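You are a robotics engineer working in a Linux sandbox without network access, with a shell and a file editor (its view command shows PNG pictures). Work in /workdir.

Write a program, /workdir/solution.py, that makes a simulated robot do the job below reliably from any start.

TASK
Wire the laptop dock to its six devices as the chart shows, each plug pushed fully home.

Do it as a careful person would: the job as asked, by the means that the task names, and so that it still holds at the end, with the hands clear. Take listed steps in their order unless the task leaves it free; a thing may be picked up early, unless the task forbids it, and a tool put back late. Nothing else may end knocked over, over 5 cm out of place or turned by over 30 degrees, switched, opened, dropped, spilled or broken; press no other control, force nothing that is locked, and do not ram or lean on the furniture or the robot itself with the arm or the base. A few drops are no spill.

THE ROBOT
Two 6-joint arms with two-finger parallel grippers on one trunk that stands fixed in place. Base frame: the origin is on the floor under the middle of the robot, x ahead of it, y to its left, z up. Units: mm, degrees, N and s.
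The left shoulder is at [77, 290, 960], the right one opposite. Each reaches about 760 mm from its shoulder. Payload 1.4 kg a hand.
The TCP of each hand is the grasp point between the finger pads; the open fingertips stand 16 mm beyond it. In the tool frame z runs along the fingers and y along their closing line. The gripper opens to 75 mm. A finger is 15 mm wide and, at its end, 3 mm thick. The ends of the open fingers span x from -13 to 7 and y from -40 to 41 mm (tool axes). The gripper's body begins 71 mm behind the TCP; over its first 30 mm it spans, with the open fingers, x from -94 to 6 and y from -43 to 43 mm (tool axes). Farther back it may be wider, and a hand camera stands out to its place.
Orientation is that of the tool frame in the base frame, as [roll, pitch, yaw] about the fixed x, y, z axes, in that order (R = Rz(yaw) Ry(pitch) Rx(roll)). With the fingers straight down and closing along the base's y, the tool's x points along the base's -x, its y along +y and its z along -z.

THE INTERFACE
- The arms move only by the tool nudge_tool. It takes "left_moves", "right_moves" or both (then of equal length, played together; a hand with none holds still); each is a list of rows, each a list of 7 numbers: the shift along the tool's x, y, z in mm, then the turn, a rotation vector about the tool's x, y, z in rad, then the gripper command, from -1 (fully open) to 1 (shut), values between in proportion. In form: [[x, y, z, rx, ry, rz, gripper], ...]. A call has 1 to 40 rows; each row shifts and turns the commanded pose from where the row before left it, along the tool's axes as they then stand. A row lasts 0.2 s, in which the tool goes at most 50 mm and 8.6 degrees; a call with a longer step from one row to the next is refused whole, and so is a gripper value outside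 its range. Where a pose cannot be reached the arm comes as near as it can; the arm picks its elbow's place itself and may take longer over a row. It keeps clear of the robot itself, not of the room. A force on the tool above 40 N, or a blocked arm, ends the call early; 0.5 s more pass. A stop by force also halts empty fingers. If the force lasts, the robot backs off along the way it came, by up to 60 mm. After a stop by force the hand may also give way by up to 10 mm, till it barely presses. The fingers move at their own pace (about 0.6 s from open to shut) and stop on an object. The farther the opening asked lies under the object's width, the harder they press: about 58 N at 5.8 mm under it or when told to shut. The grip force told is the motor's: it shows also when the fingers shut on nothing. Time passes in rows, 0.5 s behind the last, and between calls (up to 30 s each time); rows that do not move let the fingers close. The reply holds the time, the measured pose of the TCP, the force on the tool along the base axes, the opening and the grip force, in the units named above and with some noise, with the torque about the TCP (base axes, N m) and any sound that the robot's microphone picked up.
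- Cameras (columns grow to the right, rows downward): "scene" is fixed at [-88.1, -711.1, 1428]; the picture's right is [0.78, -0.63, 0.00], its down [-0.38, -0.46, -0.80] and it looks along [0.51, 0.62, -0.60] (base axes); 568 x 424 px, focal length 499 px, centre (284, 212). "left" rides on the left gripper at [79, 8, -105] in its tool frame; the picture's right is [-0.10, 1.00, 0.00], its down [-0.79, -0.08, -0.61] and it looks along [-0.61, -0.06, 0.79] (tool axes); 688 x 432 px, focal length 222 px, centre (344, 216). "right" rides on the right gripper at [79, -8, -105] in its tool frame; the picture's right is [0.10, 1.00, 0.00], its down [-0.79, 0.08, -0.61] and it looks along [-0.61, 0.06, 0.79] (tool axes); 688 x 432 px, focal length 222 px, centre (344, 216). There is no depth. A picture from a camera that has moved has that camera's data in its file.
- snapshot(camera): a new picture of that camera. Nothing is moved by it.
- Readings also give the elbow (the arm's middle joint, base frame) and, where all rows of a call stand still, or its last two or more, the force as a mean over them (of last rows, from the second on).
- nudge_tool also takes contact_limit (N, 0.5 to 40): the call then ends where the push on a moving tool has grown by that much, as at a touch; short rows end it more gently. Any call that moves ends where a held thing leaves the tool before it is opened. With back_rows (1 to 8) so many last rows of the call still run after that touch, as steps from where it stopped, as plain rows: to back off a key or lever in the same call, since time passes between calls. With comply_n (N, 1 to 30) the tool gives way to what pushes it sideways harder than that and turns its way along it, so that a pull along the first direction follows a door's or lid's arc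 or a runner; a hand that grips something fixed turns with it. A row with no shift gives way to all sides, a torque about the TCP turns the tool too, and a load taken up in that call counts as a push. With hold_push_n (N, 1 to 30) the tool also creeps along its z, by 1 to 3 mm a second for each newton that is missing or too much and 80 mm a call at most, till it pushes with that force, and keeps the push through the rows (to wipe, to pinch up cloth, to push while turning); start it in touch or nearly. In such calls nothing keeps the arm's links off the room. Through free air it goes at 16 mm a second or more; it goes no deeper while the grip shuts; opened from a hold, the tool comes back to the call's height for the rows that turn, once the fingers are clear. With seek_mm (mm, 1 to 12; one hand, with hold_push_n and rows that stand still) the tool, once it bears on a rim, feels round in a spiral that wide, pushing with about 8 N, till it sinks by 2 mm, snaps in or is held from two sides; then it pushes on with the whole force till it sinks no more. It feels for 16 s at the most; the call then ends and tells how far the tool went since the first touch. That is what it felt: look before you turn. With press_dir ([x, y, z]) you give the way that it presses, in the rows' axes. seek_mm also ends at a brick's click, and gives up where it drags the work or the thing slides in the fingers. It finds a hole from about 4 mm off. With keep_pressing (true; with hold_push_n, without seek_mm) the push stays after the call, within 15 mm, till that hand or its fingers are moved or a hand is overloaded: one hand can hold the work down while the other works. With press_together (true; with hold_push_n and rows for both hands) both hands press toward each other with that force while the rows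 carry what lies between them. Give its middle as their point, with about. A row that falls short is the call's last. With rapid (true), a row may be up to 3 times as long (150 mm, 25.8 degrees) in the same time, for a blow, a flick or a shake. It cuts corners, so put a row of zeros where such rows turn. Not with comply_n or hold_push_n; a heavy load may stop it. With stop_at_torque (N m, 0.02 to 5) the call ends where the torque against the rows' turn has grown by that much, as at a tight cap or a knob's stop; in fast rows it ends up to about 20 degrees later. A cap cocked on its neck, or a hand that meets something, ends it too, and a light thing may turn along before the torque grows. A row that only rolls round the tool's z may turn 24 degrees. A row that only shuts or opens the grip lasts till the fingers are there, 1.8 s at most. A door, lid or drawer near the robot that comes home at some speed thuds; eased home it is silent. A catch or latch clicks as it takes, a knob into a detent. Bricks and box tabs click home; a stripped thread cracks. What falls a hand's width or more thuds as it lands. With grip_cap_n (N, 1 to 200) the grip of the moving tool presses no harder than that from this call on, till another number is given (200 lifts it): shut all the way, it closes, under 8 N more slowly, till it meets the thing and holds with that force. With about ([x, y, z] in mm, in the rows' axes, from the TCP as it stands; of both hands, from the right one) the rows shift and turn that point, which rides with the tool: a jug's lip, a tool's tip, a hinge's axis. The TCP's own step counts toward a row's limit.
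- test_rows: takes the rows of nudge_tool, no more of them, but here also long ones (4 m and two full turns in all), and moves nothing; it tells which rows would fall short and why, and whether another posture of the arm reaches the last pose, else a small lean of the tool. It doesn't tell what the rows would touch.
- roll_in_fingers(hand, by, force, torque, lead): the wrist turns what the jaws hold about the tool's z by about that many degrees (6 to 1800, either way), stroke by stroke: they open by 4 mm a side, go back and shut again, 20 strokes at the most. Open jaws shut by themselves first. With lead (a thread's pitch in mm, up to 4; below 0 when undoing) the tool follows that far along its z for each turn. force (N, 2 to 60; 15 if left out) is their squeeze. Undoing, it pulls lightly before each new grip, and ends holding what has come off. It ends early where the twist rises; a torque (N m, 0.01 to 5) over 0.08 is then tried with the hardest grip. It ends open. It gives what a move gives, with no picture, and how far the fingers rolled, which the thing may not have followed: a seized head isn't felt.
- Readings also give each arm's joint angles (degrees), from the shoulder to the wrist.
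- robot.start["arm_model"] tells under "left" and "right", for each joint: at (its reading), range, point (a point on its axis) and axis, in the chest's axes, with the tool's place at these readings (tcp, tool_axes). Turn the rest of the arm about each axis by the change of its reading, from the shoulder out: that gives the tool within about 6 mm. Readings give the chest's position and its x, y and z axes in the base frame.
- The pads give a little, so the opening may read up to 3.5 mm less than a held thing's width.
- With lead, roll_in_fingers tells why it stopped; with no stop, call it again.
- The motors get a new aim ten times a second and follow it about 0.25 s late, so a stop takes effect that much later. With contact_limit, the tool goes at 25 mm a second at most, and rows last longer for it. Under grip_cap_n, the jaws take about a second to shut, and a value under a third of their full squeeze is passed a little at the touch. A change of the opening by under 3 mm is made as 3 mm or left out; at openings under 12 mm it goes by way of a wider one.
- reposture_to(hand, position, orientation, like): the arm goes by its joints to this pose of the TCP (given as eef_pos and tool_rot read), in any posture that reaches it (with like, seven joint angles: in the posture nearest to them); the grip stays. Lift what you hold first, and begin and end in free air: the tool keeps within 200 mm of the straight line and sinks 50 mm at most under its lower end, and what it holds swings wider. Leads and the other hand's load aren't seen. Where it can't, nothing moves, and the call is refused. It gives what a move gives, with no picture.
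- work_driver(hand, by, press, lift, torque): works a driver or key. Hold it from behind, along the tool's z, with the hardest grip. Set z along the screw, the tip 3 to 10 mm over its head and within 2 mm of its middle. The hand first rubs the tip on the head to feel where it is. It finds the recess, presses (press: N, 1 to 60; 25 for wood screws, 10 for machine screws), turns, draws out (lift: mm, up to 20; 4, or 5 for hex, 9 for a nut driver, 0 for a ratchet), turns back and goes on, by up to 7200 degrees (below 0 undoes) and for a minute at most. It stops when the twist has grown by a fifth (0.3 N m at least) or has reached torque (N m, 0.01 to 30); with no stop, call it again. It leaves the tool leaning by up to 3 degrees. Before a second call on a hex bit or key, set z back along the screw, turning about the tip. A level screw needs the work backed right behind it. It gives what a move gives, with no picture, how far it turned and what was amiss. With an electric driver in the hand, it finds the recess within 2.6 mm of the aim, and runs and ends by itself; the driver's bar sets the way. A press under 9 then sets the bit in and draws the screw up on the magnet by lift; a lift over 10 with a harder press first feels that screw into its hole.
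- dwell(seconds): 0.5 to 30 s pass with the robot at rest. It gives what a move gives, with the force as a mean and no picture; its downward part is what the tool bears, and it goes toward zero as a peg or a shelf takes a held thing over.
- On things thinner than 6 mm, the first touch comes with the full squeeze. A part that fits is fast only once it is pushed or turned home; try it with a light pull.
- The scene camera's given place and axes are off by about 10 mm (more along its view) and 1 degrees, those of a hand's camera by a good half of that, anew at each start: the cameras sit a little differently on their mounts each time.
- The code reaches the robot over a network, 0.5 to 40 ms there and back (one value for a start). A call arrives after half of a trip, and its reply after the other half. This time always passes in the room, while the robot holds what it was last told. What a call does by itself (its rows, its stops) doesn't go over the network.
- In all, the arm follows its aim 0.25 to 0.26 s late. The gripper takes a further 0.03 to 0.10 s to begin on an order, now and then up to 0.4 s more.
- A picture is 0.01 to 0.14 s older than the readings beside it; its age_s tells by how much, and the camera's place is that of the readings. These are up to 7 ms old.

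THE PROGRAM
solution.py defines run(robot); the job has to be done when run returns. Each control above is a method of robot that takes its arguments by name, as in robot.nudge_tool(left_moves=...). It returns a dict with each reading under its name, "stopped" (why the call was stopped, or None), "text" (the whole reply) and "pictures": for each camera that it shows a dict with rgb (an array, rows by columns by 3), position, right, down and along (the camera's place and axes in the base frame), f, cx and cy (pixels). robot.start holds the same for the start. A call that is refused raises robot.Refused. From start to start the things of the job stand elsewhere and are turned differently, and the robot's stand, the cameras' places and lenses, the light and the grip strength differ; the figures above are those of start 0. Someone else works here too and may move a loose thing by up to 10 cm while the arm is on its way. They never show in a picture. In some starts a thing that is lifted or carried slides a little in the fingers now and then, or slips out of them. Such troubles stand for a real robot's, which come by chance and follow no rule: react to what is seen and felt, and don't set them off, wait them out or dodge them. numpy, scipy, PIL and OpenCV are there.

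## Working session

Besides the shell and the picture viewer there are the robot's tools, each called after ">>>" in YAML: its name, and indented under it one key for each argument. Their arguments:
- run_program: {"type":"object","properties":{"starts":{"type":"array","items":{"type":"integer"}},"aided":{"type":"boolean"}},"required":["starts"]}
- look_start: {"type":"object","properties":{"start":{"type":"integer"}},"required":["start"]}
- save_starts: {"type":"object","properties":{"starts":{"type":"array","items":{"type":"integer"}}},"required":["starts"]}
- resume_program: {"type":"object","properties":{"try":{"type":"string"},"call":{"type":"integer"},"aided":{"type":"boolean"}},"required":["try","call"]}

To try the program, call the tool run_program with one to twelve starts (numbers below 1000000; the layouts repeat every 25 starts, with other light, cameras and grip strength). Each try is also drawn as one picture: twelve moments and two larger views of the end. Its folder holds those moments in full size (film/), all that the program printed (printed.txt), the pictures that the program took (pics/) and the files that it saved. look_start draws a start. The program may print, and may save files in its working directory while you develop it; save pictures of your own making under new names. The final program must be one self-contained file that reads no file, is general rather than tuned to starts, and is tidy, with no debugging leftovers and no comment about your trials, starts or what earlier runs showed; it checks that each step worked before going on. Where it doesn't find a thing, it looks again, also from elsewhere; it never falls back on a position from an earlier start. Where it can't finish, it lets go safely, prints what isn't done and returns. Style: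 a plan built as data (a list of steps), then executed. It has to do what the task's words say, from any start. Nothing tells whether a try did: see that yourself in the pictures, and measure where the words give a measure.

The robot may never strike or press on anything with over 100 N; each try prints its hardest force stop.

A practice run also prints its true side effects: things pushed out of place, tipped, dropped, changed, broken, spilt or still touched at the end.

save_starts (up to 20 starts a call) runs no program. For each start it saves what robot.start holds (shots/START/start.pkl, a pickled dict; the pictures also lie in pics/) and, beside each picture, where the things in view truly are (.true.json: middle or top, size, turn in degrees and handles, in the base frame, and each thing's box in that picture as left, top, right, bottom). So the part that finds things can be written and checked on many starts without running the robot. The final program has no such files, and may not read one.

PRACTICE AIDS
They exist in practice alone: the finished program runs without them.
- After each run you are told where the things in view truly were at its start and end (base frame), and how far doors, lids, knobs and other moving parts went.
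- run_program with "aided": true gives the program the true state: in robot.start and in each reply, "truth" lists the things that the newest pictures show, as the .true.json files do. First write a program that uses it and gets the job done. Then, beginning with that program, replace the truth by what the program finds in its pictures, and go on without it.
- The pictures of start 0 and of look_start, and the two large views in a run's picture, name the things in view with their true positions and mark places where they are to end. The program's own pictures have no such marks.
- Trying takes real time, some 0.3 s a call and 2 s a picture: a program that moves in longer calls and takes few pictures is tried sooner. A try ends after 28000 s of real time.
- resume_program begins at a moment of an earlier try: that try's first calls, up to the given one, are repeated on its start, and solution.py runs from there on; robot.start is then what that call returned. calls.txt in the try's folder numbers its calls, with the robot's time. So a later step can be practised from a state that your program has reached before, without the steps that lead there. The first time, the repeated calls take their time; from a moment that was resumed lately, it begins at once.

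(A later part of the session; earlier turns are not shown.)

```bash
cd /workdir; cat src/d_job.py
```

```text
# ---------------------------------------------------------------------------------------------- the job

Step = namedtuple("Step", "colour end")
Way = namedtuple("Way", "arm grip")  # grip: the tool in the plug's frame
PUSHES = (15, 23, 32)  # N
CABLE = 320  # how far a loose plug lies from the socket of its other end, at most
ENTRY = np.array([0, 0, 1.3])  # where a nose enters best, from the middle of the hole


def ends_of(colour):
    """A lead's two sockets, the left one first."""
    return sorted(("dock", LEADS[colour].device), key=lambda end: -socket_y(colour, end))


def middle_of(plug, colour):
    return carry(plug, (-LEADS[colour].body[0] / 2, 0, 0))


def flat(plug, colour):
    return placed((*plug[:2, 3], LEADS[colour].body[2] / 2), heading_of(plug))


def log(*a):
    pass


class Job:
    def __init__(self, robot):
        self.robot, self.arms = robot, [Arm(robot, side) for side in ("left", "right")]
        self.home, self.table, self.loose = set(), None, {}

    # -- getting to know the scene

    def get_bearings(self, arm):
        if not arm.calibrate(View(self.robot.start["pictures"][arm.side], arm.mount, arm.opening)):
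            arm.move(shifted(arm.tool, (0, 40 * arm.sign, 0)) @ placed((0, 0, 0), pitch=-20))
            if not arm.calibrate(arm.snapshot()):
                raise Stuck("the %s camera doesn't show the fingers" % arm.side)
        arm.set_opening(0)
        for x, y, z, tilt in ((380, 140, 890, 30), (390, 200, 920, 20), (360, 140, 950, 25), (400, 260, 880, 35)):
            arm.move(arm.to_board @ hand((x, y * arm.sign, z), 0, tilt), speed=42)
            if arm.find_board(arm.snapshot()):
                break
        else:
            raise Stuck("the board with the dock wasn't found")
        y = carry(arm.to_board, (400, 260 * arm.sign, 0))[1]
        for heading in (45 * arm.sign, -45 * arm.sign):
            arm.move(hand((-100, y, 85), heading, 25), speed=42)
            arm.look()
        self.park(arm)

    def park(self, arm):
        x, y, _ = carry(arm.to_board, (290, 400 * arm.sign, 0))
        goal = hand((x, min(y, 480), 220), 0, 20)
        if norm(arm.tool[:3, 3] - goal[:3, 3]) > 30:
            arm.travel(goal)

    def take_turn(self, arm):
        for other in self.arms:
            if other is not arm:
                self.park(other)

    def look(self, arm):
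        """A picture in which the plugs that are home don't count."""
        view = arm.snapshot()
        for colour, end in self.home:
            length, width, height = LEADS[colour].body
            view.hide(inv(view.camera) @ socket_pose(colour, end), prism(-length - 12, 0, section(width + 3, height + 3)))
        arm.locate(view)
        return view

    def look_down(self, arm, y):
        """A list with a picture of the table about here, or empty if the arm doesn't get there."""
        poses = (hand((-150, y + more * arm.sign, z), 0, tilt)
                 for more in (0, 50, -50, 100, -100) for tilt, z in ((5, 135), (15, 150), (25, 170)))
        goal = next((T for T in poses if arm.reaches(T)), None)
        if goal is None:
            return []
        self.take_turn(arm)
        arm.travel(goal, opening=0)
        return [self.look(arm)]

    def survey(self):
        """Maps the whole table and finds the loose plugs, each for the socket on its side of the lead."""
        arms = sorted(self.arms, key=lambda arm: arm.tool[2, 3])
        self.table = TableMap([view for arm in arms for y in (130, 390) for view in self.look_down(arm, y * arm.sign)])
        self.loose = {}
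        for colour in LEADS:
            ends = [end for end in ends_of(colour) if (colour, end) not in self.home]
            plugs = [plug for score, plug in self.table.plugs(colour)[:len(ends)] if score > 0.6] if ends else []
            if len(plugs) == len(ends):
                self.loose.update(zip([(colour, end) for end in ends], sorted(plugs, key=lambda plug: -plug[1, 3])))

    def arms_for(self, y):
        return sorted(self.arms, key=lambda arm: -arm.sign * carry(inv(arm.to_board), (0, y, 0))[1])

    def find(self, colour, end):
        """Looks for a loose plug where it should lie, and else all over the table."""
        if (colour, end) in self.loose:
            y = self.loose[colour, end][1, 3]
            for other in ends_of(colour):
                if (colour, other) in self.home:
                    y = socket_y(colour, other) + np.clip(y - socket_y(colour, other), -CABLE, CABLE)
            views = self.look_down(self.arms_for(y)[0], y)
            if views:
                self.table = TableMap(views)
                near = [plug for score, plug in self.table.plugs(colour) if score > 0.9 and abs(plug[1, 3] - y) < 110]
                if len(near) == 1:
                    self.loose[colour, end] = near[0]
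                    return near[0]
        self.survey()
        if (colour, end) not in self.loose:
            raise Stuck("a %s plug isn't in sight" % colour)
        return self.loose[colour, end]

    # -- choosing a hold

    def can_take(self, way, plug, colour):
        tool = plug @ way.grip
        return (way.arm.reaches(tool) and way.arm.reaches(shifted(tool, (0, 0, 55)))
                and clearance(tool, LEADS[colour].body[1] + 8) > 2.5)

    def ways_in(self, colour, end):
        """The holds in which an arm can push the plug home, the best first."""
        length, _, height = LEADS[colour].body
        socket, ways = socket_pose(colour, end), []
        for askew in (0, 6, -6, 12, -12):
            for tilt, back in ((30, -2), (21, 2)):
                grip = hand((-length - back, 0, -height / 2), 0, tilt)
                turned = placed((4 - length, 0, 0), askew) @ pose(at=(length - 4, 0, 0)) @ grip
                ways += [Way(arm, turned) for arm in self.arms_for(socket[1, 3]) if arm.reaches(socket @ grip, elbow=32)]
        return ways

    def detour(self, plug, colour, end):
        """A hold on the plug and a free place to lay it, from where it is better taken to its socket."""
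        length, width, height = LEADS[colour].body
        trials = grid(np.arange(-190, -55, 10), plug[1, 3] + np.arange(-240, 241, 12), np.arange(-120, 121, 15))
        places = np.array([placed((x, y, height / 2), heading) for x, y, heading in trials])
        others = np.max([shows for c, shows in self.table.shows.items() if c != colour], axis=0)
        footprint = grid(np.arange(-length - 16, 14, 3), np.arange(-width / 2 - 9, width / 2 + 10, 3), [0], [1])
        tail = (-length - 40, 0, 0, 1)
        tails = places @ tail
        costs = (3000 * self.table.at(others, footprint @ places.transpose(0, 2, 1)).mean(1)
                 + abs(wrap(trials[:, 2] - heading_of(plug))) + 0.5 * norm(tails - plug @ tail, axis=1)
                 + 20 * np.maximum(0, -195 - tails[:, 0]) + 20 * np.maximum(0, tails[:, 0] + 50))
        for other in ends_of(colour):
            if (colour, other) in self.home:
                costs += 20 * np.maximum(0, norm(tails - (-60, socket_y(colour, other), 0, 1), axis=1) - 220)
        good = np.any([np.all([way.arm.reaches(places @ placed((0, 0, 0), more) @ way.grip, elbow=40) for more in (-18, 18)], 0)
                       for way in self.ways_in(colour, end)[:2]], 0)
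        costs += np.where(good, 0, 1000 + 5 * abs(trials[:, 2]) + 2 * abs(trials[:, 1] - socket_y(colour, end)))
        grips = [hand((-length / 2 - 6.5 * np.cos(np.radians(h)), 0, -height / 2), h, 5) for h in (0, 180)]
        grips.append(hand((2 - length, 0, -height / 2), 0, 30))
        options = []
        for way in (Way(arm, grip) for grip in grips for arm in self.arms):
            if self.can_take(way, plug, colour):
                tools = places @ way.grip
                rated = np.where(way.arm.reaches(tools, elbow=32) & way.arm.reaches(shifted(tools, (0, 0, 55))), costs, 1e6)
                options.append((rated.min(), way, places[rated.argmin()]))
        cost, way, place = min(options, key=lambda option: option[0], default=(1e6, None, None))
        return (way, place) if cost < 1e6 else None

    # -- handling a plug

    def sight(self, arm, plug, colour, leeway):
        """The plug's pose from a close look; it is expected within the leeway."""
        view = self.look(arm)
        seen, cov = inv(view.camera) @ plug, spread(leeway, leeway, 1, 1, 2, 1.3 * leeway)
        start, _ = view.search_outline(seen, view.plug_outline(seen, colour), cov, tries=400, rounds=12)
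        for _ in range(2):
            fit = view.fit(seen, view.plug_outline(seen @ twist(start), colour), cov, start)
            start = fit.twist
        log("sight", arm, view, colour, plug @ twist(fit.twist), fit)
        if fit.share < 0.35:
            raise Stuck("the %s plug isn't where it was" % colour)
        return plug @ twist(fit.twist)

    def take(self, way, plug, colour):
        """Grips the plug and returns its pose in the tool's frame."""
        arm, (_, width, height) = way.arm, LEADS[colour].body
        askew = abs(np.sin(np.radians(heading_of(way.grip @ hand((0, 0, 0))))))
        self.take_turn(arm)
        arm.travel(shifted(plug @ way.grip, (0, 0, 50)), opening=width + 20)
        plug = self.sight(arm, plug, colour, 5)
        for room in (13, 7, 7, 5.5):
            opening = width + room + 14 * askew
            while opening > width + room and clearance(flat(plug, colour) @ way.grip, opening) < 2.5:
                opening -= 1
            arm.set_opening(opening)
            arm.hover(shifted(flat(plug, colour) @ way.grip, (0, 0, height + 7)), within=room / 4)
            plug = self.sight(arm, plug, colour, 2)
            tool = flat(plug, colour) @ way.grip
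            arm.move(shifted(tool, (0, 0, height + 3)), shifted(tool, (0, 0, -6)), speed=4, shake=True)
            miss = (inv(flat(plug, colour)) @ arm.tool)[:3, 3] - way.grip[:3, 3]
            log("down", miss, arm.force)
            if miss[2] < 3.3:
                plug = self.sight(arm, plug, colour, 1.5)
                arm.open_to(0)
                log("shut", arm.opening - width)
                if -3 < arm.opening - width < 0.8:
                    return self.squared(inv(arm.tool) @ flat(plug, colour), colour)
            if miss[2] < 6.5:
                arm.open_to(width + 26)
            arm.move(shifted(arm.tool, (0, 0, 22)), speed=8)
        raise Stuck("the fingers didn't close on the %s plug alone" % colour)

    @staticmethod
    def squared(held, colour):
        """The pose that the flat pads give a plug as they close."""
        side = np.array([0, np.sign(held[1, 1]), 0])
        nose = held[:3, 0] * (1, 0, 1) / norm(held[::2, 0])
        turn = np.c_[nose, side, np.cross(nose, side)]
        return pose(turn, middle_of(held, colour) * (1, 0, 1) + nose * LEADS[colour].body[0] / 2)

    def check_hold(self, arm, colour):
        if arm.opening < LEADS[colour].body[1] - 3.5:
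            raise Stuck("the %s plug slipped out of the fingers" % colour)

    def let_go(self, arm, colour):
        arm.open_to(LEADS[colour].body[1] + 8)
        arm.move(shifted(arm.tool, (0, 0, 45)) @ pose(at=(0, 0, -10)), speed=15)

    def lay_down(self, arm, held, colour, place):
        tool = place @ inv(held)
        arm.move(shifted(arm.tool, (0, 0, max(0, tool[2, 3] + 22 - arm.tool[2, 3]))), shifted(tool, (0, 0, 22)), speed=15)
        arm.move(shifted(tool, (0, 0, -1)), speed=6)
        self.let_go(arm, colour)

    def rake_out(self, plug, colour):
        """Draws a plug away from the board by the cable behind it."""
        x, y, _ = carry(plug, (-LEADS[colour].body[0] - 28, 0, 0))
        for arm in sorted(self.arms, key=lambda arm: -arm.sign * y):
            for heading in (90, -90, 80, -80):
                start = hand((min(-4, x + 14), y - 6 * np.sign(heading), 0), heading, 0, -18 * np.sign(heading))
                if all(arm.reaches(shifted(start, by)) for by in ((0, 0, 0), (0, 0, 60), (-80, 0, 0))):
                    self.take_turn(arm)
                    arm.travel(shifted(start, (-25, 0, 55)), opening=0)
                    self.look(arm)
                    arm.move(shifted(start, (-4, 0, 14)), speed=12, settle=True)
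                    self.look(arm)
                    arm.move(shifted(start, (2, 0, 10)), shifted(start, (2, 0, -4)), speed=3, shake=True)
                    log("rake", arm.tool[:3, 3] - start[:3, 3], arm.force)
                    arm.move(shifted(start, (-70, 0, -3)), speed=6)
                    arm.move(shifted(start, (-62, 0, 45)), speed=15)
                    return
        raise Stuck("no arm gets at the %s plug" % colour)

    # -- plugging in

    def offer(self, arm, held, colour, target):
        """Sets the nose against the socket, and steers it to the target while it touches."""
        nose = LEADS[colour].nose
        arm.move(shifted(target, (-nose - 5, 0, -1)) @ inv(held), speed=8, settle=True)
        self.look(arm)
        steer, first = np.array([-nose + 6, 0, -1.0]), None
        for _ in range(6):
            arm.move(shifted(target, steer) @ inv(held), speed=1.5, shake=True)
            miss = carry(arm.tool @ held, (nose, 0, 0)) - target[:3, 3]
            log("offer", miss, arm.force)
            first = miss if first is None else first
            if abs(miss[1:]).max() < 0.9 or miss[0] > max(first[0], 0) + 1.3:
                break
            steer[1:] -= np.clip(miss[1:], -2.5, 2.5)

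    def push(self, arm, held, colour, target):
        """Pushes straight, a little harder each time, till the plug snaps home."""
        for force in PUSHES:
            plug = arm.tool @ held
            q = arm.solve(pose(target[:3, :3], (target[0, 3], *plug[1:3, 3])) @ inv(held), arm.q)
            if q is None:
                return False
            bend = arm.bend(q, force * np.array([1, 0, -0.05]), plug[:3, 3])
            rise = np.linspace(0, 1, int(force / 2.6) + 1)[1:]
            stopped = arm.play([q + arm.bias + part * bend for part in (*rise, 1, 1, *rise[-2::-1], 0.08)])
            log("push", force, untwist(inv(target) @ arm.tool @ held), arm.force, stopped, "snap" in arm.reply["text"])
            if "snap" in arm.reply["text"]:
                return True
        return False

    def plug_in(self, arm, held, colour, end):
        socket, nose = socket_pose(colour, end), LEADS[colour].nose
        plug = arm.tool @ held
        raised = shifted(plug, (0, 0, 50)) @ pose(at=(-10, 0, 0))
        arm.move(raised @ inv(held), shifted(raised, (min(0, -60 - raised[0, 3]), 0, 0)) @ inv(held),
                 shifted(socket, (-65, 0, 25)) @ inv(held), shifted(socket, (-nose - 14, 0, 2)) @ inv(held), speed=22)
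        self.check_hold(arm, colour)
        log("front", arm, self.look(arm), colour, arm.tool @ held, None)
        for offset in ((0, 0, 0), (0, 0, 2), (0, 0, -2)):
            target = shifted(socket, ENTRY + offset)
            self.offer(arm, held, colour, target)
            self.check_hold(arm, colour)
            if self.push(arm, held, colour, target):
                self.home.add((colour, end))
                self.let_go(arm, colour)
                log("home", arm, self.look(arm), colour, socket, None)
                return
            arm.move(shifted(arm.tool, (-nose - 10, 0, 0)), speed=4, shake=True)
        arm.move(shifted(arm.tool, (-50, 0, 10)), speed=15)
        self.lay_down(arm, held, colour, flat(placed((-80, socket[1, 3], 0)), colour))
        raise Stuck("the %s plug didn't go into the %s" % (colour, end))

    def connect(self, colour, end):
        """Brings a plug home, after freeing or turning it if need be."""
        for _ in range(4):
            plug = self.find(colour, end)
            way = next((way for way in self.ways_in(colour, end) if self.can_take(way, plug, colour)), None)
            log("connect", colour, end, plug, way)
            if way:
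                return self.plug_in(way.arm, self.take(way, plug, colour), colour, end)
            detour = self.detour(plug, colour, end)
            if detour:
                way, place = detour
                log("aside", way, place)
                self.lay_down(way.arm, self.take(way, plug, colour), colour, place)
                self.loose[colour, end] = place
            else:
                self.rake_out(plug, colour)
        raise Stuck("no good hold on the %s plug was found" % colour)

    def plan(self):
        """The plugs in the middle of the table first, from the board outward; then the outer ones."""
        inner, outer = [], []
        for colour in LEADS:
            ends = [end for end in ends_of(colour) if (colour, end) in self.loose]
            ends.sort(key=lambda end: abs(self.loose[colour, end][1, 3]))
            if len(ends) == 2 and ends[0] != "dock":
                inner += [(1000 + i + 2 * (colour == "red"), Step(colour, end)) for i, end in enumerate(ends)]
            else:
                inner += [(-self.loose[colour, end][0, 3], Step(colour, end)) for end in ends[:-1]]
                outer += [(abs(socket_y(colour, end)), Step(colour, end)) for end in ends[-1:]]
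        return [step for part in (inner, outer) for _, step in sorted(part)]


def run(robot):
    job = Job(robot)
    for arm in job.arms:
        job.get_bearings(arm)
    for _ in range(3):
        job.survey()
        plan = job.plan()
        log("plan", plan)
        for step in plan:
            try:
                job.connect(*step)
            except Stuck as trouble:
                log("stuck", trouble)
        if len(job.home) == 12:
            break
    for arm in job.arms:
        job.park(arm)
```

```bash
cd /workdir; cat xdev.py; echo ------; cat dev.py; echo ------; cat s6.py; echo ------; cat s5.py; echo -----; cat e10.py; echo ----; cat build.py
```

```text
import pickle, glob, copy, traceback, time
np.set_printoptions(precision=1, suppress=True, linewidth=200)
class Spy:
    def __init__(s, robot, n=0):
        s.r, s.n, s.start, s.Refused, s.t = robot, n, robot.start, robot.Refused, 0
    def __getattr__(s, k):
        f = getattr(s.r, k)
        def g(**kw):
            rep = f(**kw); s.n += 1; s.t = rep.get('time', s.t)
            if rep.get('truth'): s.truth = rep['truth']
            t = rep.get('text', '')
            if k != 'snapshot' and (rep.get('stopped') or 'heard' in t): note('   !', [l for l in t.split('\n') if not l.startswith(('left', 'right', 'chest', 'time'))])
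            return rep
        return g
VIEWS, OUT, SPY = [], open('log.txt', 'w') if __name__ != 'core' else None, [None]
def show(T):
    return '(%.1f %.1f %.1f | r%.1f p%.1f y%.1f)' % (*T[:3, 3], *Rotation.from_matrix(T[:3, :3]).as_euler('xyz', degrees=True))
def note(*a):
    print('[%d %.0fs]' % (SPY[0].n, SPY[0].t), *a, file=OUT, flush=True)
def keep(tag, side, view, **kw):
    VIEWS.append(dict(tag=tag, side=side, n=SPY[0].n, jpg=cv2.imencode('.png', np.clip(view.image, 0, 255).astype(np.uint8))[1], f=view.f, centre=view.centre, mount=view.mount, opening=view.opening, camera=view.camera, located=view.located, **kw))
def truth(arm, colour, P):
    T = SPY[0].__dict__.get('truth')
    T = [t for t in (T.get('things') if isinstance(T, dict) else T) or [] if t['name'] == colour + ' plug']
    if not T: return ''
    B = SPY[0].__dict__.setdefault('B', arm.to_board)
    t = min(T, key=lambda t: norm(carry(B, t['centre']) - P[:3, 3]))
    return 'TRUE %s y%s t%s' % (carry(B, t['centre']), t.get('yaw', 0) + 90, t.get('tilt'))
def log(tag, *a):
    if a and isinstance(a[0], Arm):
        arm, view, colour, P, fit = a; b = view.fit_of_board
        keep(tag, arm.side, view, P=P, colour=colour, tool=arm.tool)
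        note(tag, colour, show(P), fit and 'share %.2f/%.0f d %s' % (fit.share, fit.count, fit.twist), 'board %.2f/%.0f %s' % (b.share, b.count, b.twist), 'open %.1f' % arm.opening, truth(arm, colour, P))
    else:
        note(tag, *[show(x) if getattr(x, 'shape', 0) == (4, 4) else '%s %s' % (x.arm.side, show(x.grip @ hand((0, 0, 0)))) if isinstance(x, Way) else '%.2f' % x if isinstance(x, float) else ' '.join('%s>%s' % tuple(s) for s in x) if isinstance(x, list) else x for x in a])
_init = TableMap.__init__
def init_(s, views, *a):
    _init(s, views, *a)
    for v in views: keep('survey', '', v, hidden=np.packbits(v.hidden))
    note('survey', ['%.2f' % v.fit_of_board.share for v in views])
TableMap.__init__ = init_
_connect = Job.connect
def connect_(job, *a):
    d = dict(job.__dict__); d.pop('robot'); d['table'] = None; d['arms'] = [{k: v for k, v in x.__dict__.items() if k not in ('robot', 'reply')} for x in job.arms]
    pickle.dump(d, open('state_%d.pkl' % SPY[0].n, 'wb')); note('=== STEP', *a)
    return _connect(job, *a)
Job.connect = connect_
def restore(folder, n):
    d = pickle.load(open('/workdir/runs/%s/state_%d.pkl' % (folder, n), 'rb')); SPY[0].n = n
    job = Job.__new__(Job); job.__dict__.update(d); job.robot = SPY[0]; job.arms = []
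    for x in d['arms']:
        a = Arm.__new__(Arm); a.heard = ''; a.__dict__.update(x); a.robot = SPY[0]; job.arms.append(a)
    return job
_run = run
def run(robot):
    SPY[0] = Spy(robot)
    try: (globals().get('experiment') or _run)(SPY[0])
    except Exception: note(traceback.format_exc()); raise
    finally:
        pickle.dump(VIEWS, open('log.pkl', 'wb')); note('end')
------
import pickle, numpy as np, cv2, glob, json
from mont import mont
from scipy.spatial.transform import Rotation as Rot
np.set_printoptions(precision=2, suppress=True, linewidth=200)
def zoom(i,k): return cv2.resize(np.ascontiguousarray(i),None,fx=k,fy=k,interpolation=cv2.INTER_CUBIC)
def loadlog(n):
    return pickle.load(open(glob.glob(f'/workdir/runs/{n:03d}_*/log.pkl')[0],'rb'))
def plot(series,W=600,H=300,title='',eq=False):
    I=np.full((H,W,3),255,np.uint8);xs=np.concatenate([np.asarray(s[0],float) for s in series]);ys=np.concatenate([np.asarray(s[1],float) for s in series])
    x0,x1,y0,y1=xs.min(),xs.max()+1e-9,ys.min(),ys.max()+1e-9
    f=lambda x,y:(int(40+(x-x0)/(x1-x0)*(W-50)),int(H-20-(y-y0)/(y1-y0)*(H-40)))
    for t in np.linspace(0,1,5):
        y=y0+t*(y1-y0);cv2.line(I,f(x0,y),f(x1,y),(230,)*3);cv2.putText(I,'%.2f'%y,(0,f(x0,y)[1]),0,.35,(0,0,0));x=x0+t*(x1-x0);cv2.putText(I,'%.2f'%x,(f(x,y0)[0]-15,H-4),0,.35,(0,0,0))
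    if y0<0<y1: cv2.line(I,f(x0,0),f(x1,0),(150,)*3)
    cols=[(200,0,0),(0,0,220),(0,150,0),(0,150,200),(150,0,150),(0,0,0)]
    for k,s in enumerate(series):
        P=[f(a,b) for a,b in zip(s[0],s[1])]
        for p in P: cv2.circle(I,p,2,cols[k%6],-1)
        if len(s)<3: cv2.polylines(I,[np.array(P)],False,cols[k%6])
    cv2.putText(I,title,(50,14),0,.5,(0,0,0));return I

def asview(d):
    import core
    if 'rgb' not in d: d['rgb']=cv2.imdecode(d['jpg'],1)
    v=core.View(dict(rgb=d['rgb'],f=d['f'],cx=d['centre'][0]+.5,cy=d['centre'][1]+.5),d['mount'],d['opening']);v.image=d['rgb'].astype(np.float32);v.camera=d['camera'];v.located=d['located'];v.fit_of_board=None
    if 'hidden' in d: v.hidden=np.unpackbits(d['hidden'])[:v.hidden.size].reshape(v.hidden.shape)
    return v
def crop(v,centre3,items=(),R=45,k=4):
    import core
    Ti=np.linalg.inv(v.camera);u=np.rint(v.pixels(core.carry(Ti,centre3))).astype(int)
    I=cv2.copyMakeBorder(np.clip(v.image[...,::-1]*1.3,0,255).astype(np.uint8),400,400,400,400,0)
    I=zoom(I[400+u[1]-R:400+u[1]+R,400+u[0]-R:400+u[0]+R],k)
    for X,c in items:
        for p in (v.pixels(core.carry(Ti,X))-(u-R)+.5)*k-.5:
            if 0<=p[0]<I.shape[1]-1 and 0<=p[1]<I.shape[0]-1: I[int(p[1]+.5),int(p[0]+.5)]=c
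    return I[::-1,::-1].copy()
def tile(ims,n):
    ims=list(ims)
    while len(ims)%n: ims.append(np.zeros_like(ims[0]))
    return np.vstack([np.hstack(ims[i:i+n]) for i in range(0,len(ims),n)])
def label(I,t): cv2.putText(I,str(t),(3,13),0,.45,(0,255,255));return I
def runlog(n,s): return pickle.load(open(f'/workdir/runs/{n:03d}_start{s}/log.pkl','rb'))
def whole(v,items=(),k=1):
    import core
    I=zoom(np.clip(v.image[...,::-1]*1.2,0,255).astype(np.uint8),k)
    for X,c in items:
        X=core.carry(np.linalg.inv(v.camera),X);X=X[X[:,2]>20]
        for u in (v.pixels(X)+.5)*k-.5:
            if 0<=u[0]<I.shape[1]-1 and 0<=u[1]<I.shape[0]-1: I[int(u[1]+.5),int(u[0]+.5)]=c
    return I[::-1,::-1].copy()
COL=dict(black=(0,0,0),yellow=(0,200,230),blue=(255,60,0),white=(255,255,255),red=(0,0,255),green=(0,170,0))
def mapimg(M,plugs=(),k=.8):
    import core
    I=np.full(M.shows['red'].shape+(3,),140.)
    for c,F in M.shows.items(): I=I*(1-F[...,None])+F[...,None]*COL[c]
    I=np.ascontiguousarray(I[:,::-1]).astype(np.uint8)
    for c,P,t in plugs:
        L,W,H=core.LEADS[c].body;X=core.carry(P,[(0,W/2,0),(-L,W/2,0),(-L,-W/2,0),(0,-W/2,0),(12,0,0)]);u=np.c_[M.YS[-1]-X[:,1],-X[:,0]]
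        cv2.polylines(I,[np.rint(u*4).astype(np.int32)],True,(255,0,255),1,cv2.LINE_AA,2);cv2.putText(I,t,(int(u[1,0]),int(u[1,1]+24)),0,.45,COL[c])
    return cv2.resize(I,None,fx=k,fy=k,interpolation=cv2.INTER_AREA)
------
from dev import *
from core import *
import re
L=runlog(11,2);T={}
for l in open('runs/011_start2/log.txt'):
    m=re.match(r'\[(\d+) .*(front|home) .*TRUE \[(.*)\] y(\S+) t(\d+)',l)
    if m: T[int(m[1])]=np.array(m[3].split(),float)
def show(T): return '(%.1f %.1f %.1f | r%.1f p%.1f y%.1f)' % (*T[:3, 3], *Rotation.from_matrix(T[:3, :3]).as_euler('xyz', degrees=True))
ims=[];V=[d for d in L if d['tag'] in('front','home')]
for i,d in enumerate(V):
    v=asview(d);c=d['colour'];P=d['P'];tr=None
    if d['tag']=='front' and d['n'] in T and i+1<len(V) and V[i+1]['tag']=='home':
        tr=T[d['n']]-T[V[i+1]['n']];P=pose(P[:3,:3],(V[i+1]['P'][0,3]+tr[0],*P[1:3,3]))
    seen=inv(v.camera)@P;cov=spread(.2,2,2,1,1,1)
    st,_=v.search_outline(seen,v.plug_outline(seen,c),cov)
    for _ in range(2): f=v.fit(seen,v.plug_outline(seen@twist(st),c),cov,st);st=f.twist
    Q=P@twist(st);S=V[i+1]['P'] if tr is not None else pose() if d['tag']=='front' else P
    print(d['n'],d['tag'],c,show(inv(S)@d['P']) if tr is not None else '','->',show(inv(S)@Q),'%.2f/%.0f'%(f.share,f.count),tr if tr is not None else '')
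    e=v.plug_outline(inv(v.camera)@Q,c)
    ims.append(cv2.resize(label(crop(v,carry(Q,(-12,0,0)),[(carry(Q,e.points),(255,0,255))],30,4),'%d %s'%(d['n'],d['tag'])),(210,210),interpolation=cv2.INTER_AREA))
cv2.imwrite('v/a.png',tile(ims,6))
------
from dev import *
import core,sys
L=runlog(int(sys.argv[1]),int(sys.argv[2]));ns=list(map(int,sys.argv[3].split(',')));R=int(sys.argv[4]) if len(sys.argv)>4 else 40;ims=[]
for n in ns:
    d=min([d for d in L if 'P' in d],key=lambda d:abs(d['n']-n));v=asview(d);c=d['colour']
    Ln,W,H=core.LEADS[c].body;X=core.carry(d['P'],core.grid((-Ln,0),(-W/2,W/2),(-H/2,H/2)))
    ims.append(label(crop(v,core.carry(d['P'],(-Ln/2,0,0)),[(X,(255,0,255))],R,240//R//1 if R<=60 else 2),'%d %s %s'%(d['n'],d['tag'],c)))
    ims[-1]=cv2.resize(ims[-1],(320,320),interpolation=cv2.INTER_AREA)
cv2.imwrite('v/a.png',tile(ims,4))
-----
def experiment(robot):
    job = restore('011_start2', 23)
    for colour, end in (('blue', 'dock'), ('green', 'dock'), ('white', 'dock')):
        plug = job.find(colour, end); way = next(w for w in job.ways_in(colour, end) if job.can_take(w, plug, colour)); arm = way.arm
        held = job.take(way, plug, colour)
        socket, nose = socket_pose(colour, end), LEADS[colour].nose
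        plug = arm.tool @ held; raised = shifted(plug, (0, 0, 50)) @ pose(at=(-10, 0, 0))
        arm.move(raised @ inv(held), shifted(raised, (min(0, -60 - raised[0, 3]), 0, 0)) @ inv(held), shifted(socket, (-65, 0, 25)) @ inv(held), shifted(socket, (-nose - 14, 0, 2)) @ inv(held), speed=22)
        job.look(arm)
        for k, off in enumerate([(0, 3), (0, -3), (3, 0), (-2.2, -2.2), (-2.2, 2.2)] * 2):
            target = shifted(socket, (0, *off))
            arm.hover(shifted(target, (-nose - 7, 0, 0)) @ inv(held), speed=5, within=1.8)
            arm.move(shifted(target, (-nose + 5, 0, -1)) @ inv(held), speed=2, shake=True)
            p0 = (arm.tool @ held)[:3, 3] - socket[:3, 3]
            at = shifted(target, (p0[0], 0, 0)); q0 = arm.solve(at @ inv(held), arm.q)
            qy, qz = (arm.solve(shifted(at, d) @ inv(held), q0) - q0 for d in ((0, 1, 0), (0, 0, 1)))
            b = arm.bend(q0, np.array([1, 0, -0.05]), at[:3, 3])
            n = 32; t = np.arange(n) / (n - 1)
            if k < 5:
                r, a = 6.5 * np.sqrt(t), 2 * np.pi * 2.6 * t; F = np.where(np.arange(n) % 2, 0, 5.5); sh = np.zeros(n)
            else:
                r, a = 8 * np.sqrt(t), 2 * np.pi * 3.2 * t; F = np.full(n, 3.5); sh = (-1.) ** np.arange(n)
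            aims = [q0 + arm.bias + F[i] * b + r[i] * (np.cos(a[i]) * qz + np.sin(a[i]) * qy) + sh[i] * SHAKE for i in range(n)]
            aims += [q0 + arm.bias + f * b for f in (6, 10, 10, 5, 1)]
            arm.play(aims); p1 = (arm.tool @ held)[:3, 3] - socket[:3, 3]
            note(colour, 'peck' if k < 5 else 'slide', off, p0, '->', p1, 'IN' if p1[0] - p0[0] > 3 else '')
            here = arm.tool; q = arm.q
            for pull in (4, 9, 14):
                arm.play([q + arm.bias - f * b for f in ((pull / 2, pull, 0) if pull > 4 else (2, 2.5, 0))]) if (arm.tool @ held)[0, 3] > p0[0] + 1.5 else None
        job.plug_in(arm, held, colour, end)
----
import sys,glob
src=''.join(open(f).read() for f in sorted(glob.glob('/workdir/src/*.py')))
open('/workdir/core.py','w').write(src.rstrip()+'\n')
open('/workdir/solution.py','w').write(src.rstrip()+'\n'+''.join('\n\n'+open(f).read() for f in sys.argv[1:]))
```

```bash
cd /workdir; grep -n "seek_mm\|hold_push" e*.py | cut -c1-260; ls runs; grep -v "sight\|survey" runs/011_start2/log.txt | cut -c1-170 | sed -n 1,110p
```

```text
e5.py:8:        rep = robot.nudge_tool(left_moves=[[0] * 6 + [1]] * 3, hold_push_n=25, seek_mm=4, press_dir=d); A.read(rep); print(rep['text']); print(show(A.tool @ held), A.force, A.q - A.aim)
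003_start0
004_start0
005_start0
006_start0
007_start0
008_start0
009_start0
010_start1
010_start10
010_start17
010_start2
010_start21
010_start24
010_start3
010_start4
010_start5
010_start6
010_start7
010_start8
011_start2
012_start2
013_start2
014_start2
015_start2
[23 34s] plan blue>dock white>dock green>dock black>dock yellow>router yellow>dock red>screen red>dock blue>backup drive white>card reader green>speaker black>power suppl
[23 34s] === STEP blue dock
[26 40s] connect blue dock (-47.4 63.5 4.4 | r0.0 p0.0 y-86.0) left (-22.0 0.0 -4.4 | r0.0 p-30.0 y0.0)
[31 50s] down [-1.5  1.2 -0.4] [2.  0.3 1.4]
[33 52s] shut -0.80
[35 56s] front blue (-23.9 22.4 31.9 | r0.1 p-0.2 y-0.2) None board 0.93/320 [ 0.7  0.7  0.7 -0.   0.2 -0.1] open 15.0 TRUE [-40.  16.  32.] y-1.0 t91
[38 60s] offer [ 3.6 -0.2 -0.6] [-1.9 -0.2  0.7]
[39 64s] push 15 [-1.3  1.3 -1.   0.5 -0.3  0.2] [-3.2  2.6  2.1] None False
[40 68s]    ! ['heard: snap']
[40 68s] push 23 [ 2.7  1.5 -1.2  0.  -1.1  0.2] [-4.6  2.6 -1.2] None True
[43 70s] home blue (-0.3 22.5 29.5 | r0.0 p0.0 y0.0) None board 0.94/362 [-1.2  1.   0.3  0.1 -0.  -0.1] open 23.9 TRUE [-15.   15.3  31. ] y0.0 t92
[43 70s] === STEP white dock
[46 77s] connect white dock (-52.3 -14.9 3.9 | r0.0 p0.0 y82.0) right (-21.0 0.0 -3.9 | r0.0 p-30.0 y0.0)
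[51 86s] down [ 0.7 -2.5  7.1] [ 0.1 -0.4  2.5]
[54 90s] down [ 1.8 -3.1  7.1] [0.3 0.2 4.6]
[57 94s] down [ 1.9 -2.5  2.1] [2.  1.5 0.4]
[59 95s] shut -0.20
[61 100s] front white (-21.6 -20.5 35.3 | r0.1 p-0.3 y-0.3) None board 0.94/323 [-1.1  0.4 -0.1 -0.  -0.   0.2] open 11.6 TRUE [-36.1 -26.1  36. ] y0.0 t91
[64 104s] offer [-1.   0.5 -0.2] [-4.1 -2.1 -0.6]
[65 107s]    ! ['heard: snap']
[65 107s] push 15 [-1.5 -0.3 -0.5  0.   0.2 -0.1] [-0.   0.9  0.6] None True
[68 109s] home white (-0.3 -22.5 29.5 | r0.0 p0.0 y0.0) None board 0.93/339 [ 1.2  0.8 -0.5 -0.   0.2  0.1] open 19.6 TRUE [-16.2 -28.6  31. ] y0.0 t89
[68 109s] === STEP green dock
[70 111s] connect green dock (-181.9 -11.1 5.0 | r0.0 p0.0 y90.0) right (-21.5 0.0 -5.0 | r0.0 p-30.0 y0.0)
[75 121s] down [ 0.  -1.   1.8] [-0.4 -1.6  6.1]
[77 122s] shut -1.10
[79 126s] front green (-28.4 -109.6 35.3 | r0.4 p-0.7 y-0.0) None board 0.94/275 [-1.3  0.3  0.1  0.  -0.3  0. ] open 8.9 
[82 131s] offer [ 2.8 -1.  -2.3] [ 0.5  0.6 -0.1]
[83 132s] offer [ 2.1 -0.6 -3.1] [-1.1 -0.3 -1.7]
[84 134s] offer [ 1.1  0.4 -2.5] [-1.1 -1.  -1. ]
[85 136s] offer [ 1.5 -1.5 -0.7] [-1.3  0.1 -1.3]
[86 139s] offer [ 1.4 -0.2  0.6] [-0.1 -0.  -0.9]
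[87 142s] push 15 [-11.4  -2.2   0.4  -0.3   1.8   0.3] [-1.5  0.   1.6] None False
[88 144s]    ! ['stops so far: 1', 'stopped in row 11 (right hand): the arm was blocked; the commanded pose is now the measured one']
[88 144s] push 23 [-25.4  -6.8  -3.8  -0.6   5.3   0.5] [-2.1 -0.2  0.2] stopped in row 11 (right hand): the arm was blocked; the commanded pose is now the measured one F
[89 147s]    ! ['heard: snap', 'stops so far: 2', 'stopped in row 12 (right hand): the arm was blocked; the commanded pose is now the measured one']
[89 147s] push 32 [ 1.6 -2.9 -2.6  1.2 -0.4  0.3] [-1.1 -0.8 -4.5] stopped in row 12 (right hand): the arm was blocked; the commanded pose is now the measured one True
[92 149s] home green (-0.3 -112.5 29.5 | r0.0 p0.0 y0.0) None board 0.91/291 [ 1.1  0.2  0.   0.  -0.1 -0.1] open 18.1 TRUE [ -16.5 -119.7   31. ] y1.0 t91
[92 149s] === STEP black dock
[105 165s] connect black dock (-205.1 27.9 5.5 | r0.0 p0.0 y-88.0) left (-25.0 0.0 -5.5 | r0.0 p-30.0 y0.0)
[110 176s] down [-2.1  1.2  2.3] [-0.3  1.2  8. ]
[115 182s] down [-2.4  0.6  2.2] [-1.1  2.2  6.2]
[117 183s] shut -0.90
[119 188s] front black (-26.6 114.3 31.1 | r-0.0 p-0.3 y-0.3) None board 0.91/256 [ 1.3 -0.2  0.   0.1  0.2 -0. ] open 10.1 TRUE [-41.6 109.   35. ] y0.0 t92
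[122 193s] offer [ 1.1  1.9 -1.1] [-2.1  1.   0.3]
[123 195s] offer [ 0.7  0.5 -0.5] [-3.5  1.4  0.1]
[124 198s] push 15 [-7.1  2.6 -0.5  0.7  1.1 -0.4] [-3.2  1.1  1.7] None False
[125 202s] push 23 [-7.   2.7 -0.9  0.8  0.9 -0.6] [-1.7 -1.4  0.2] None False
[126 205s]    ! ['stops so far: 3', 'stopped in row 12 (left hand): the arm was blocked; the commanded pose is now the measured one']
[126 205s] push 32 [-18.2   7.8  -0.1   1.    3.9  -0.8] [-3.5  2.2  0.6] stopped in row 12 (left hand): the arm was blocked; the commanded pose is now the measured one F
[130 210s] offer [ 4.5  1.1 -5.3] [-5.4  2.2 -0.9]
[131 212s] offer [ 4.5  0.9 -5.1] [-6.2  2.6 -1.3]
[132 214s] offer [ 4.5  0.2 -4.6] [-2.4  1.4 -1.7]
[133 217s] offer [ 4.5  1.  -5.1] [-3.2  1.2 -0.2]
[134 219s] offer [ 4.1 -0.  -4.6] [-2.2  0.3 -1.9]
[135 222s] offer [ 4.9  0.8 -4. ] [ 2.3 -1.4 -3.9]
[136 225s] push 15 [-1.2  1.5 -5.1  1.2 -0.5 -0.2] [-3.6  0.3  0.9] None False
[137 228s]    ! ['heard: snap', 'stops so far: 4', 'stopped in row 11 (left hand): the arm was blocked; the commanded pose is now the measured one']
[137 228s] push 23 [ 2.   2.  -5.3  0.5 -0.8 -0.5] [-1.2  1.  -5.7] stopped in row 11 (left hand): the arm was blocked; the commanded pose is now the measured one True
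[140 230s] home black (-0.3 112.5 29.5 | r0.0 p0.0 y0.0) None board 0.93/295 [-1.1  0.6 -0.1  0.1  0.  -0. ] open 19.0 TRUE [-13.7 106.3  31. ] y-1.0 t91
[140 230s] === STEP yellow router
[143 236s] connect yellow router (-113.2 -46.2 5.9 | r0.0 p0.0 y90.0) None
[143 236s] aside right (-18.5 0.0 -5.9 | r0.0 p-5.0 y0.0) (-140.0 -22.2 5.9 | r0.0 p0.0 y30.0)
[148 246s] down [ -2.9 -11.6  12.2] [-1.5 -0.6  7.1]
[151 251s] down [-4.  -9.6 11.6] [-0.4  0.9  7.1]
[154 255s] down [-0.2 -8.9 11.5] [ 0.1 -0.2  7.6]
[156 256s] shut -13.60
[157 257s] stuck the fingers didn't close on the yellow plug alone
[157 257s] === STEP yellow dock
[159 261s] connect yellow dock (-131.0 -432.6 5.9 | r0.0 p0.0 y-92.0) right (-22.0 0.0 -5.9 | r0.0 p-30.0 y0.0)
[164 271s] down [ 1.9  8.1 13.4] [-3.9  1.3  7.4]
[167 276s] down [ 2.1  6.7 13.4] [-1.8  1.1  7.8]
[170 280s] down [ 2.2  7.5 13.3] [-0.6  2.1  8.9]
[172 282s] shut -13.60
[173 282s] stuck the fingers didn't close on the yellow plug alone
[173 282s] === STEP red screen
[175 287s] connect red screen (-122.0 8.8 5.3 | r0.0 p0.0 y-86.0) None
[175 287s] aside right (-6.5 0.0 -5.3 | r0.0 p-5.0 y180.0) (-80.0 8.8 5.3 | r0.0 p0.0 y-45.0)
[180 297s] down [ 1.7  9.5 11.2] [-3.1 -1.6  6.9]
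[183 301s] down [ 1.7  8.1 11.4] [-0.3 -0.1  5.2]
[186 306s] down [ 2.6  6.3 11.3] [0.4 1.2 6.1]
[188 307s] shut -20.60
[189 308s] stuck the fingers didn't close on the red plug alone
[189 308s] === STEP red dock
[192 314s] connect red dock (-142.8 396.4 5.3 | r0.0 p0.0 y94.0) None
[192 314s] aside left (-19.5 0.0 -5.3 | r0.0 p-5.0 y0.0) (-180.0 228.4 5.3 | r0.0 p0.0 y90.0)
[197 324s] down [-4.1 -7.3 12. ] [-0.6  0.4 10.6]
[200 328s] down [-3.3 -5.  11.8] [-1.3 -0.5 10.2]
[203 333s] down [-0.9 -4.5 11.5] [-3.9 -0.4  9.6]
[205 334s] shut -20.60
[206 335s] stuck the fingers didn't close on the red plug alone
[206 335s] === STEP blue backup drive
[208 339s] connect blue backup drive (-70.6 348.7 4.4 | r0.0 p0.0 y84.0) left (-22.0 0.0 -4.4 | r0.0 p-30.0 y0.0)
[213 348s] down [ 2.5 -6.6  8.5] [-2.6 -1.   5. ]
[216 353s] down [ 1.3 -6.7  8.8] [-1.5  0.6  4.4]
[219 357s] down [ 0.4 -3.8  1.9] [-1.1 -0.1  0.9]
[221 358s] shut -0.60
[223 362s] front blue (-20.0 186.8 34.7 | r1.2 p-1.4 y0.1) None board 0.87/222 [ 0.7  0.5  0.  -0.   0.1 -0.4] open 15.0 TRUE [-33.8 180.9  35. ] y0.0 t92
[226 366s] offer [4.2 1.7 0.6] [-3.2  1.   0. ]
[227 368s] offer [4.7 1.3 0.3] [-3.2  1.   0.3]
[228 369s] offer [4.4 0.1 0.2] [-1.8  0.5  0.5]
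[229 372s] push 15 [-0.7  0.9  0.3  0.5 -0.3 -0.4] [-4.7  0.3 -2.3] None False
[230 375s]    ! ['stops so far: 5', 'stopped in row 11 (left hand): the arm was blocked; the commanded pose is now the measured one']
[230 375s] push 23 [-0.   0.9  0.4  0.2 -0.  -0.5] [ 1.8  0.6 -3.5] stopped in row 11 (left hand): the arm was blocked; the commanded pose is now the measured one False
[231 378s]    ! ['heard: snap', 'stops so far: 6', 'stopped in row 12 (left hand): the arm was blocked; the commanded pose is now the measured one']
[231 378s] push 32 [ 2.8  1.   0.4 -0.4 -0.2 -0.3] [-3.6  0.5 -4.3] stopped in row 12 (left hand): the arm was blocked; the commanded pose is now the measured one True
[234 380s] home blue (-0.3 184.8 29.5 | r0.0 p0.0 y0.0) None board 0.93/248 [-0.6  0.8  0.   0.  -0.1 -0.2] open 23.9 TRUE [-10.8 178.3  32. ] y-1.0 t87
[234 380s] === STEP white card reader
[237 385s] connect white card reader (-90.8 -342.1 3.9 | r0.0 p0.0 y-78.0) right (-21.0 0.0 -3.9 | r0.0 p-30.0 y0.0)
[242 394s] down [3.4 4.6 7.5] [-1.1  0.1  4.6]
```

```bash
cd /workdir; cat e5.py; for r in 006 007 008 009; do echo == $r; grep -n -i "seek\|felt\|spiral\|touch\|sank\|sink" runs/${r}_start0/printed.txt | cut -c1-300 | head -8; done; cat runs/015_start2/log.txt | grep -v "sight\|survey" | cut -c1-150 | head -70
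```

```text
def run(robot):
    robot = Spy(robot)
    try:
        arms, kw = restore(6, 'front', robot); L, R = arms; A = L; colour = 'black'; lead = LEADS[colour]
        G = grip_on(colour); held = inv(G) @ pose(at=(1.2, 0, 0)); S = socket_pose(colour, lead.device)
        print(show(A.tool @ held))
        d = (held[:3, :3] @ (1, 0, 0)).tolist()
        rep = robot.nudge_tool(left_moves=[[0] * 6 + [1]] * 3, hold_push_n=25, seek_mm=4, press_dir=d); A.read(rep); print(rep['text']); print(show(A.tool @ held), A.force, A.q - A.aim)
        v = A.look(); print(fitinfo(v), show(A.tool @ held)); keep('in', A, v, P=A.tool @ held, colour=colour)
        for i in range(2):
            rep = robot.nudge_tool(left_moves=[[0] * 6 + [1]] * 3); A.read(rep); print(show(A.tool @ held), A.force, A.q - A.aim)
        rep = robot.nudge_tool(left_moves=[[0] * 6 + [0.3]] * 3); A.read(rep); print(show(A.tool @ held), A.force, A.q - A.aim)
        v = A.look(); print(fitinfo(v), show(A.tool @ held)); keep('open', A, v, P=S, colour=colour)
        A.aim = A.q.copy(); A.set_opening(26)
        A.move(shifted(A.tool, (-10, 0, 30)), settle=9); print(A.q - A.aim)
        v = A.look(); print(fitinfo(v), show(A.tool @ held)); keep('off', A, v, P=S, colour=colour)
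    finally:
        dump()
== 006
== 007
22:the left tool went since the first touch: [3.8, -2.6, 4.8]
== 008
== 009
[31 48s] down [ 0.2  3.  -0.1] [-0.4  0.1  2.3]
[33 49s] shut -0.80
[41 78s] blue peck (0, 3) [-6.6  0.4  3.1] -> [-2.9  0.3  3.5] IN
[49 104s] blue peck (0, -3) [-6.4 -0.7  0.4] -> [-3.5 -0.1  3.2] 
[57 131s] blue peck (3, 0) [-6.6  0.8  3.4] -> [-3.4 -0.2  3.1] IN
[64 154s] blue peck (-2.2, -2.2) [-7.  -3.8  2.2] -> [-6.2 -0.5 -1.9] 
[69 176s] blue peck (-2.2, 2.2) [-6.6 -4.2  5.2] -> [-3.7 -0.7  3.6] 
[76 197s] blue slide (0, 3) [-6.6  0.3  6.9] -> [-4.1 -0.9  4.8] 
[81 212s] blue slide (0, -3) [-7.  -1.5  2. ] -> [-6.4 -2.4 -0.9] 
[84 225s] blue slide (3, 0) [-5.8  0.4  4.2] -> [-3.5 -0.3  3.7] 
[92 247s] blue slide (-2.2, -2.2) [-6.5 -2.8  3.2] -> [-6.2 -2.6  3.5] 
[98 268s] blue slide (-2.2, 2.2) [-8.5 -4.3  3.9] -> [-7.4 -4.6  8.4] 
[100 270s] front blue (-27.7 20.7 35.1 | r0.0 p-0.1 y0.0) None board 0.92/328 [ 0.5  0.4  0.3 -0.   0.1 -0.1] open 15.0 
[103 275s] offer [ 3.3 -2.3  2.4] [-3.8  2.8  0. ]
[104 277s] offer [ 2.   0.4 -4.8] [-2.4  2.   0.8]
[105 279s] offer [ 3.7 -0.6 -0.1] [-1.7  0.5 -0.1]
[106 282s] push 15 [-2.  -0.3  1.2  0.2 -0.1 -0. ] [-3.5  2.4 -1.4] None False
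[107 286s]    ! ['heard: snap']
[107 286s] push 23 [ 2.6 -0.2  0.9  0.2 -0.9  0.3] [-3.   2.2 -1.5] None True
[110 288s] home blue (-0.3 22.5 29.5 | r0.0 p0.0 y0.0) None board 0.95/368 [-1.7  0.9 -0.1  0.  -0.1 -0.1] open 23.9 
[118 304s] down [-1.2 -0.5  2.5] [-0.6 -0.8  6.1]
[120 305s] shut -1.10
[129 335s] green peck (0, 3) [-13.5   1.3   3. ] -> [-13.3  -0.5   2.5] 
[133 355s] green peck (0, -3) [-12.3   0.   -1.4] -> [-7.7  1.6 -1.2] IN
[139 377s] green peck (3, 0) [-13.3   2.9  -0.8] -> [-13.5   3.1   1.2] 
[144 399s] green peck (-2.2, -2.2) [-11.6  -0.6  -1.5] -> [-7.7 -0.4 -0.8] IN
[151 423s] green peck (-2.2, 2.2) [-13.5  -1.9   2.2] -> [-13.5  -1.    3.1] 
[154 436s] green slide (0, 3) [-13.3   1.2   1.2] -> [-11.7   1.7  -1.1] 
[157 448s] green slide (0, -3) [-10.6   0.1  -1.6] -> [-6.4  0.8 -1.2] IN
[163 466s] green slide (3, 0) [-13.4   5.1   1. ] -> [-14.3   4.4   2.8] 
[166 478s] green slide (-2.2, -2.2) [-13.2  -1.2  -0.1] -> [-9.2 -0.2 -1.2] IN
[171 493s] green slide (-2.2, 2.2) [-13.2  -1.3   3.2] -> [-13.4  -2.4   5. ] 
[173 496s] front green (-31.5 -112.0 34.8 | r0.2 p-0.2 y-0.2) None board 0.93/288 [-0.7  0.5  0.2 -0.  -0.1  0.2] open 8.9 
[176 500s] offer [ 2.9 -0.8 -3. ] [-1.8 -0.4 -0.6]
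[177 502s] offer [ 2.9 -0.2 -3. ] [-1.3 -0.2 -1.1]
[178 503s] offer [ 2.5 -0.1 -2.8] [ 0.9  0.3 -0.8]
[179 506s] offer [ 1.5 -1.2 -2.1] [-0.7  0.2 -2.5]
[180 508s] offer [ 1.2  0.1 -1.5] [ 1.4  1.9 -1.7]
[181 510s] offer [ 0.5 -0.6  1.5] [ 2.3  1.1 -1.9]
[182 513s] push 15 [-12.7  -2.2   1.3  -0.9   2.2   0.4] [-3.8 -0.2 -0.4] None False
[183 516s]    ! ['stops so far: 1', 'stopped in row 11 (right hand): the arm was blocked; the commanded pose is now the measured one']
[184 517s] push 23 [-13.4  -2.7   1.8  -0.5   2.5   0.5] [-1.5 -0.3 -0.1] stopped in row 11 (right hand): the arm was blocked; the commanded pose is n
[185 520s]    ! ['stops so far: 2', 'stopped in row 11 (right hand): the arm was blocked; the commanded pose is now the measured one']
[186 521s] push 32 [-13.6  -3.7   7.4  -0.1   2.6   0.6] [-2.  -0.5  1.4] stopped in row 11 (right hand): the arm was blocked; the commanded pose is n
[190 528s] offer [ 1.  -4.2 -4.2] [-1.8 -0.3  1.3]
[191 530s] offer [ 0.8 -3.  -3.7] [-1.  -0.1 -0.7]
[192 532s] offer [ 0.5 -0.5 -3.1] [-0.5 -0.3 -0.2]
[193 534s] offer [ 0.4  0.1 -2.2] [-1.6 -1.2 -0.5]
[194 537s] offer [ 0.9 -0.1 -1.1] [-0.3 -0.3 -0.9]
[195 539s] offer [ 0.7  0.7 -0. ] [-0.7 -0.  -0.7]
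[196 542s] push 15 [-11.9  -2.   -0.4  -0.8   1.9   0.4] [-5.7 -1.4  1.9] None False
[197 545s]    ! ['stops so far: 3', 'stopped in row 10 (right hand): the arm was blocked; the commanded pose is now the measured one']
[198 546s] push 23 [-13.1  -2.5   0.9  -0.6   2.1   0.8] [-0.9  0.1  0.9] stopped in row 10 (right hand): the arm was blocked; the commanded pose is n
[199 549s]    ! ['stops so far: 4', 'stopped in row 12 (right hand): the arm was blocked; the commanded pose is now the measured one']
[200 550s] push 32 [-12.8  -2.7   9.9  -0.1   2.    0.7] [-2.  -1.2  1.3] stopped in row 12 (right hand): the arm was blocked; the commanded pose is n
[204 556s] offer [ 3.2 -1.2 -1.7] [-3.7 -0.7 -0.4]
[205 558s] offer [ 3.4 -1.  -1.2] [-2.  -0.5 -2. ]
[206 559s] offer [ 3.4 -0.  -1.4] [1.6 0.5 2. ]
[207 561s] offer [ 3.3 -0.5 -1.4] [-3.1 -0.1 -0.6]
[208 563s] offer [ 3.2 -0.6 -1.5] [-0.8  1.1  0.4]
[209 564s] offer [ 3.1  0.6 -1.1] [-0.2 -0.2 -1.3]
[210 567s] push 15 [-4.2 -1.4 -1.8 -0.7  0.5 -0.3] [-5.5 -2.1  1.1] None False
[211 572s]    ! ['heard: snap', 'stops so far: 4']
[211 572s] push 23 [ 0.8 -1.5 -1.3 -0.4 -0.3  0. ] [-2.   1.  -1.1] None True
[214 574s] home green (-0.3 -112.5 29.5 | r0.0 p0.0 y0.0) None board 0.93/316 [ 0.5  0.8  0.  -0.  -0.1 -0. ] open 18.1 
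[222 587s] down [-1.6 -2.5 -0.4] [-0.1 -0.9  2.7]
[224 588s] shut -0.20
[233 619s] white peck (0, 3) [-6.8  0.5  2.1] -> [-5.6  0.5  2.5] 
[240 645s] white peck (0, -3) [-6.5  0.3  1.8] -> [-6.4 -0.1  1.6] 
[247 674s] white peck (3, 0) [-12.3   1.7  -1.1] -> [-13.3  -0.    0.9] 
```

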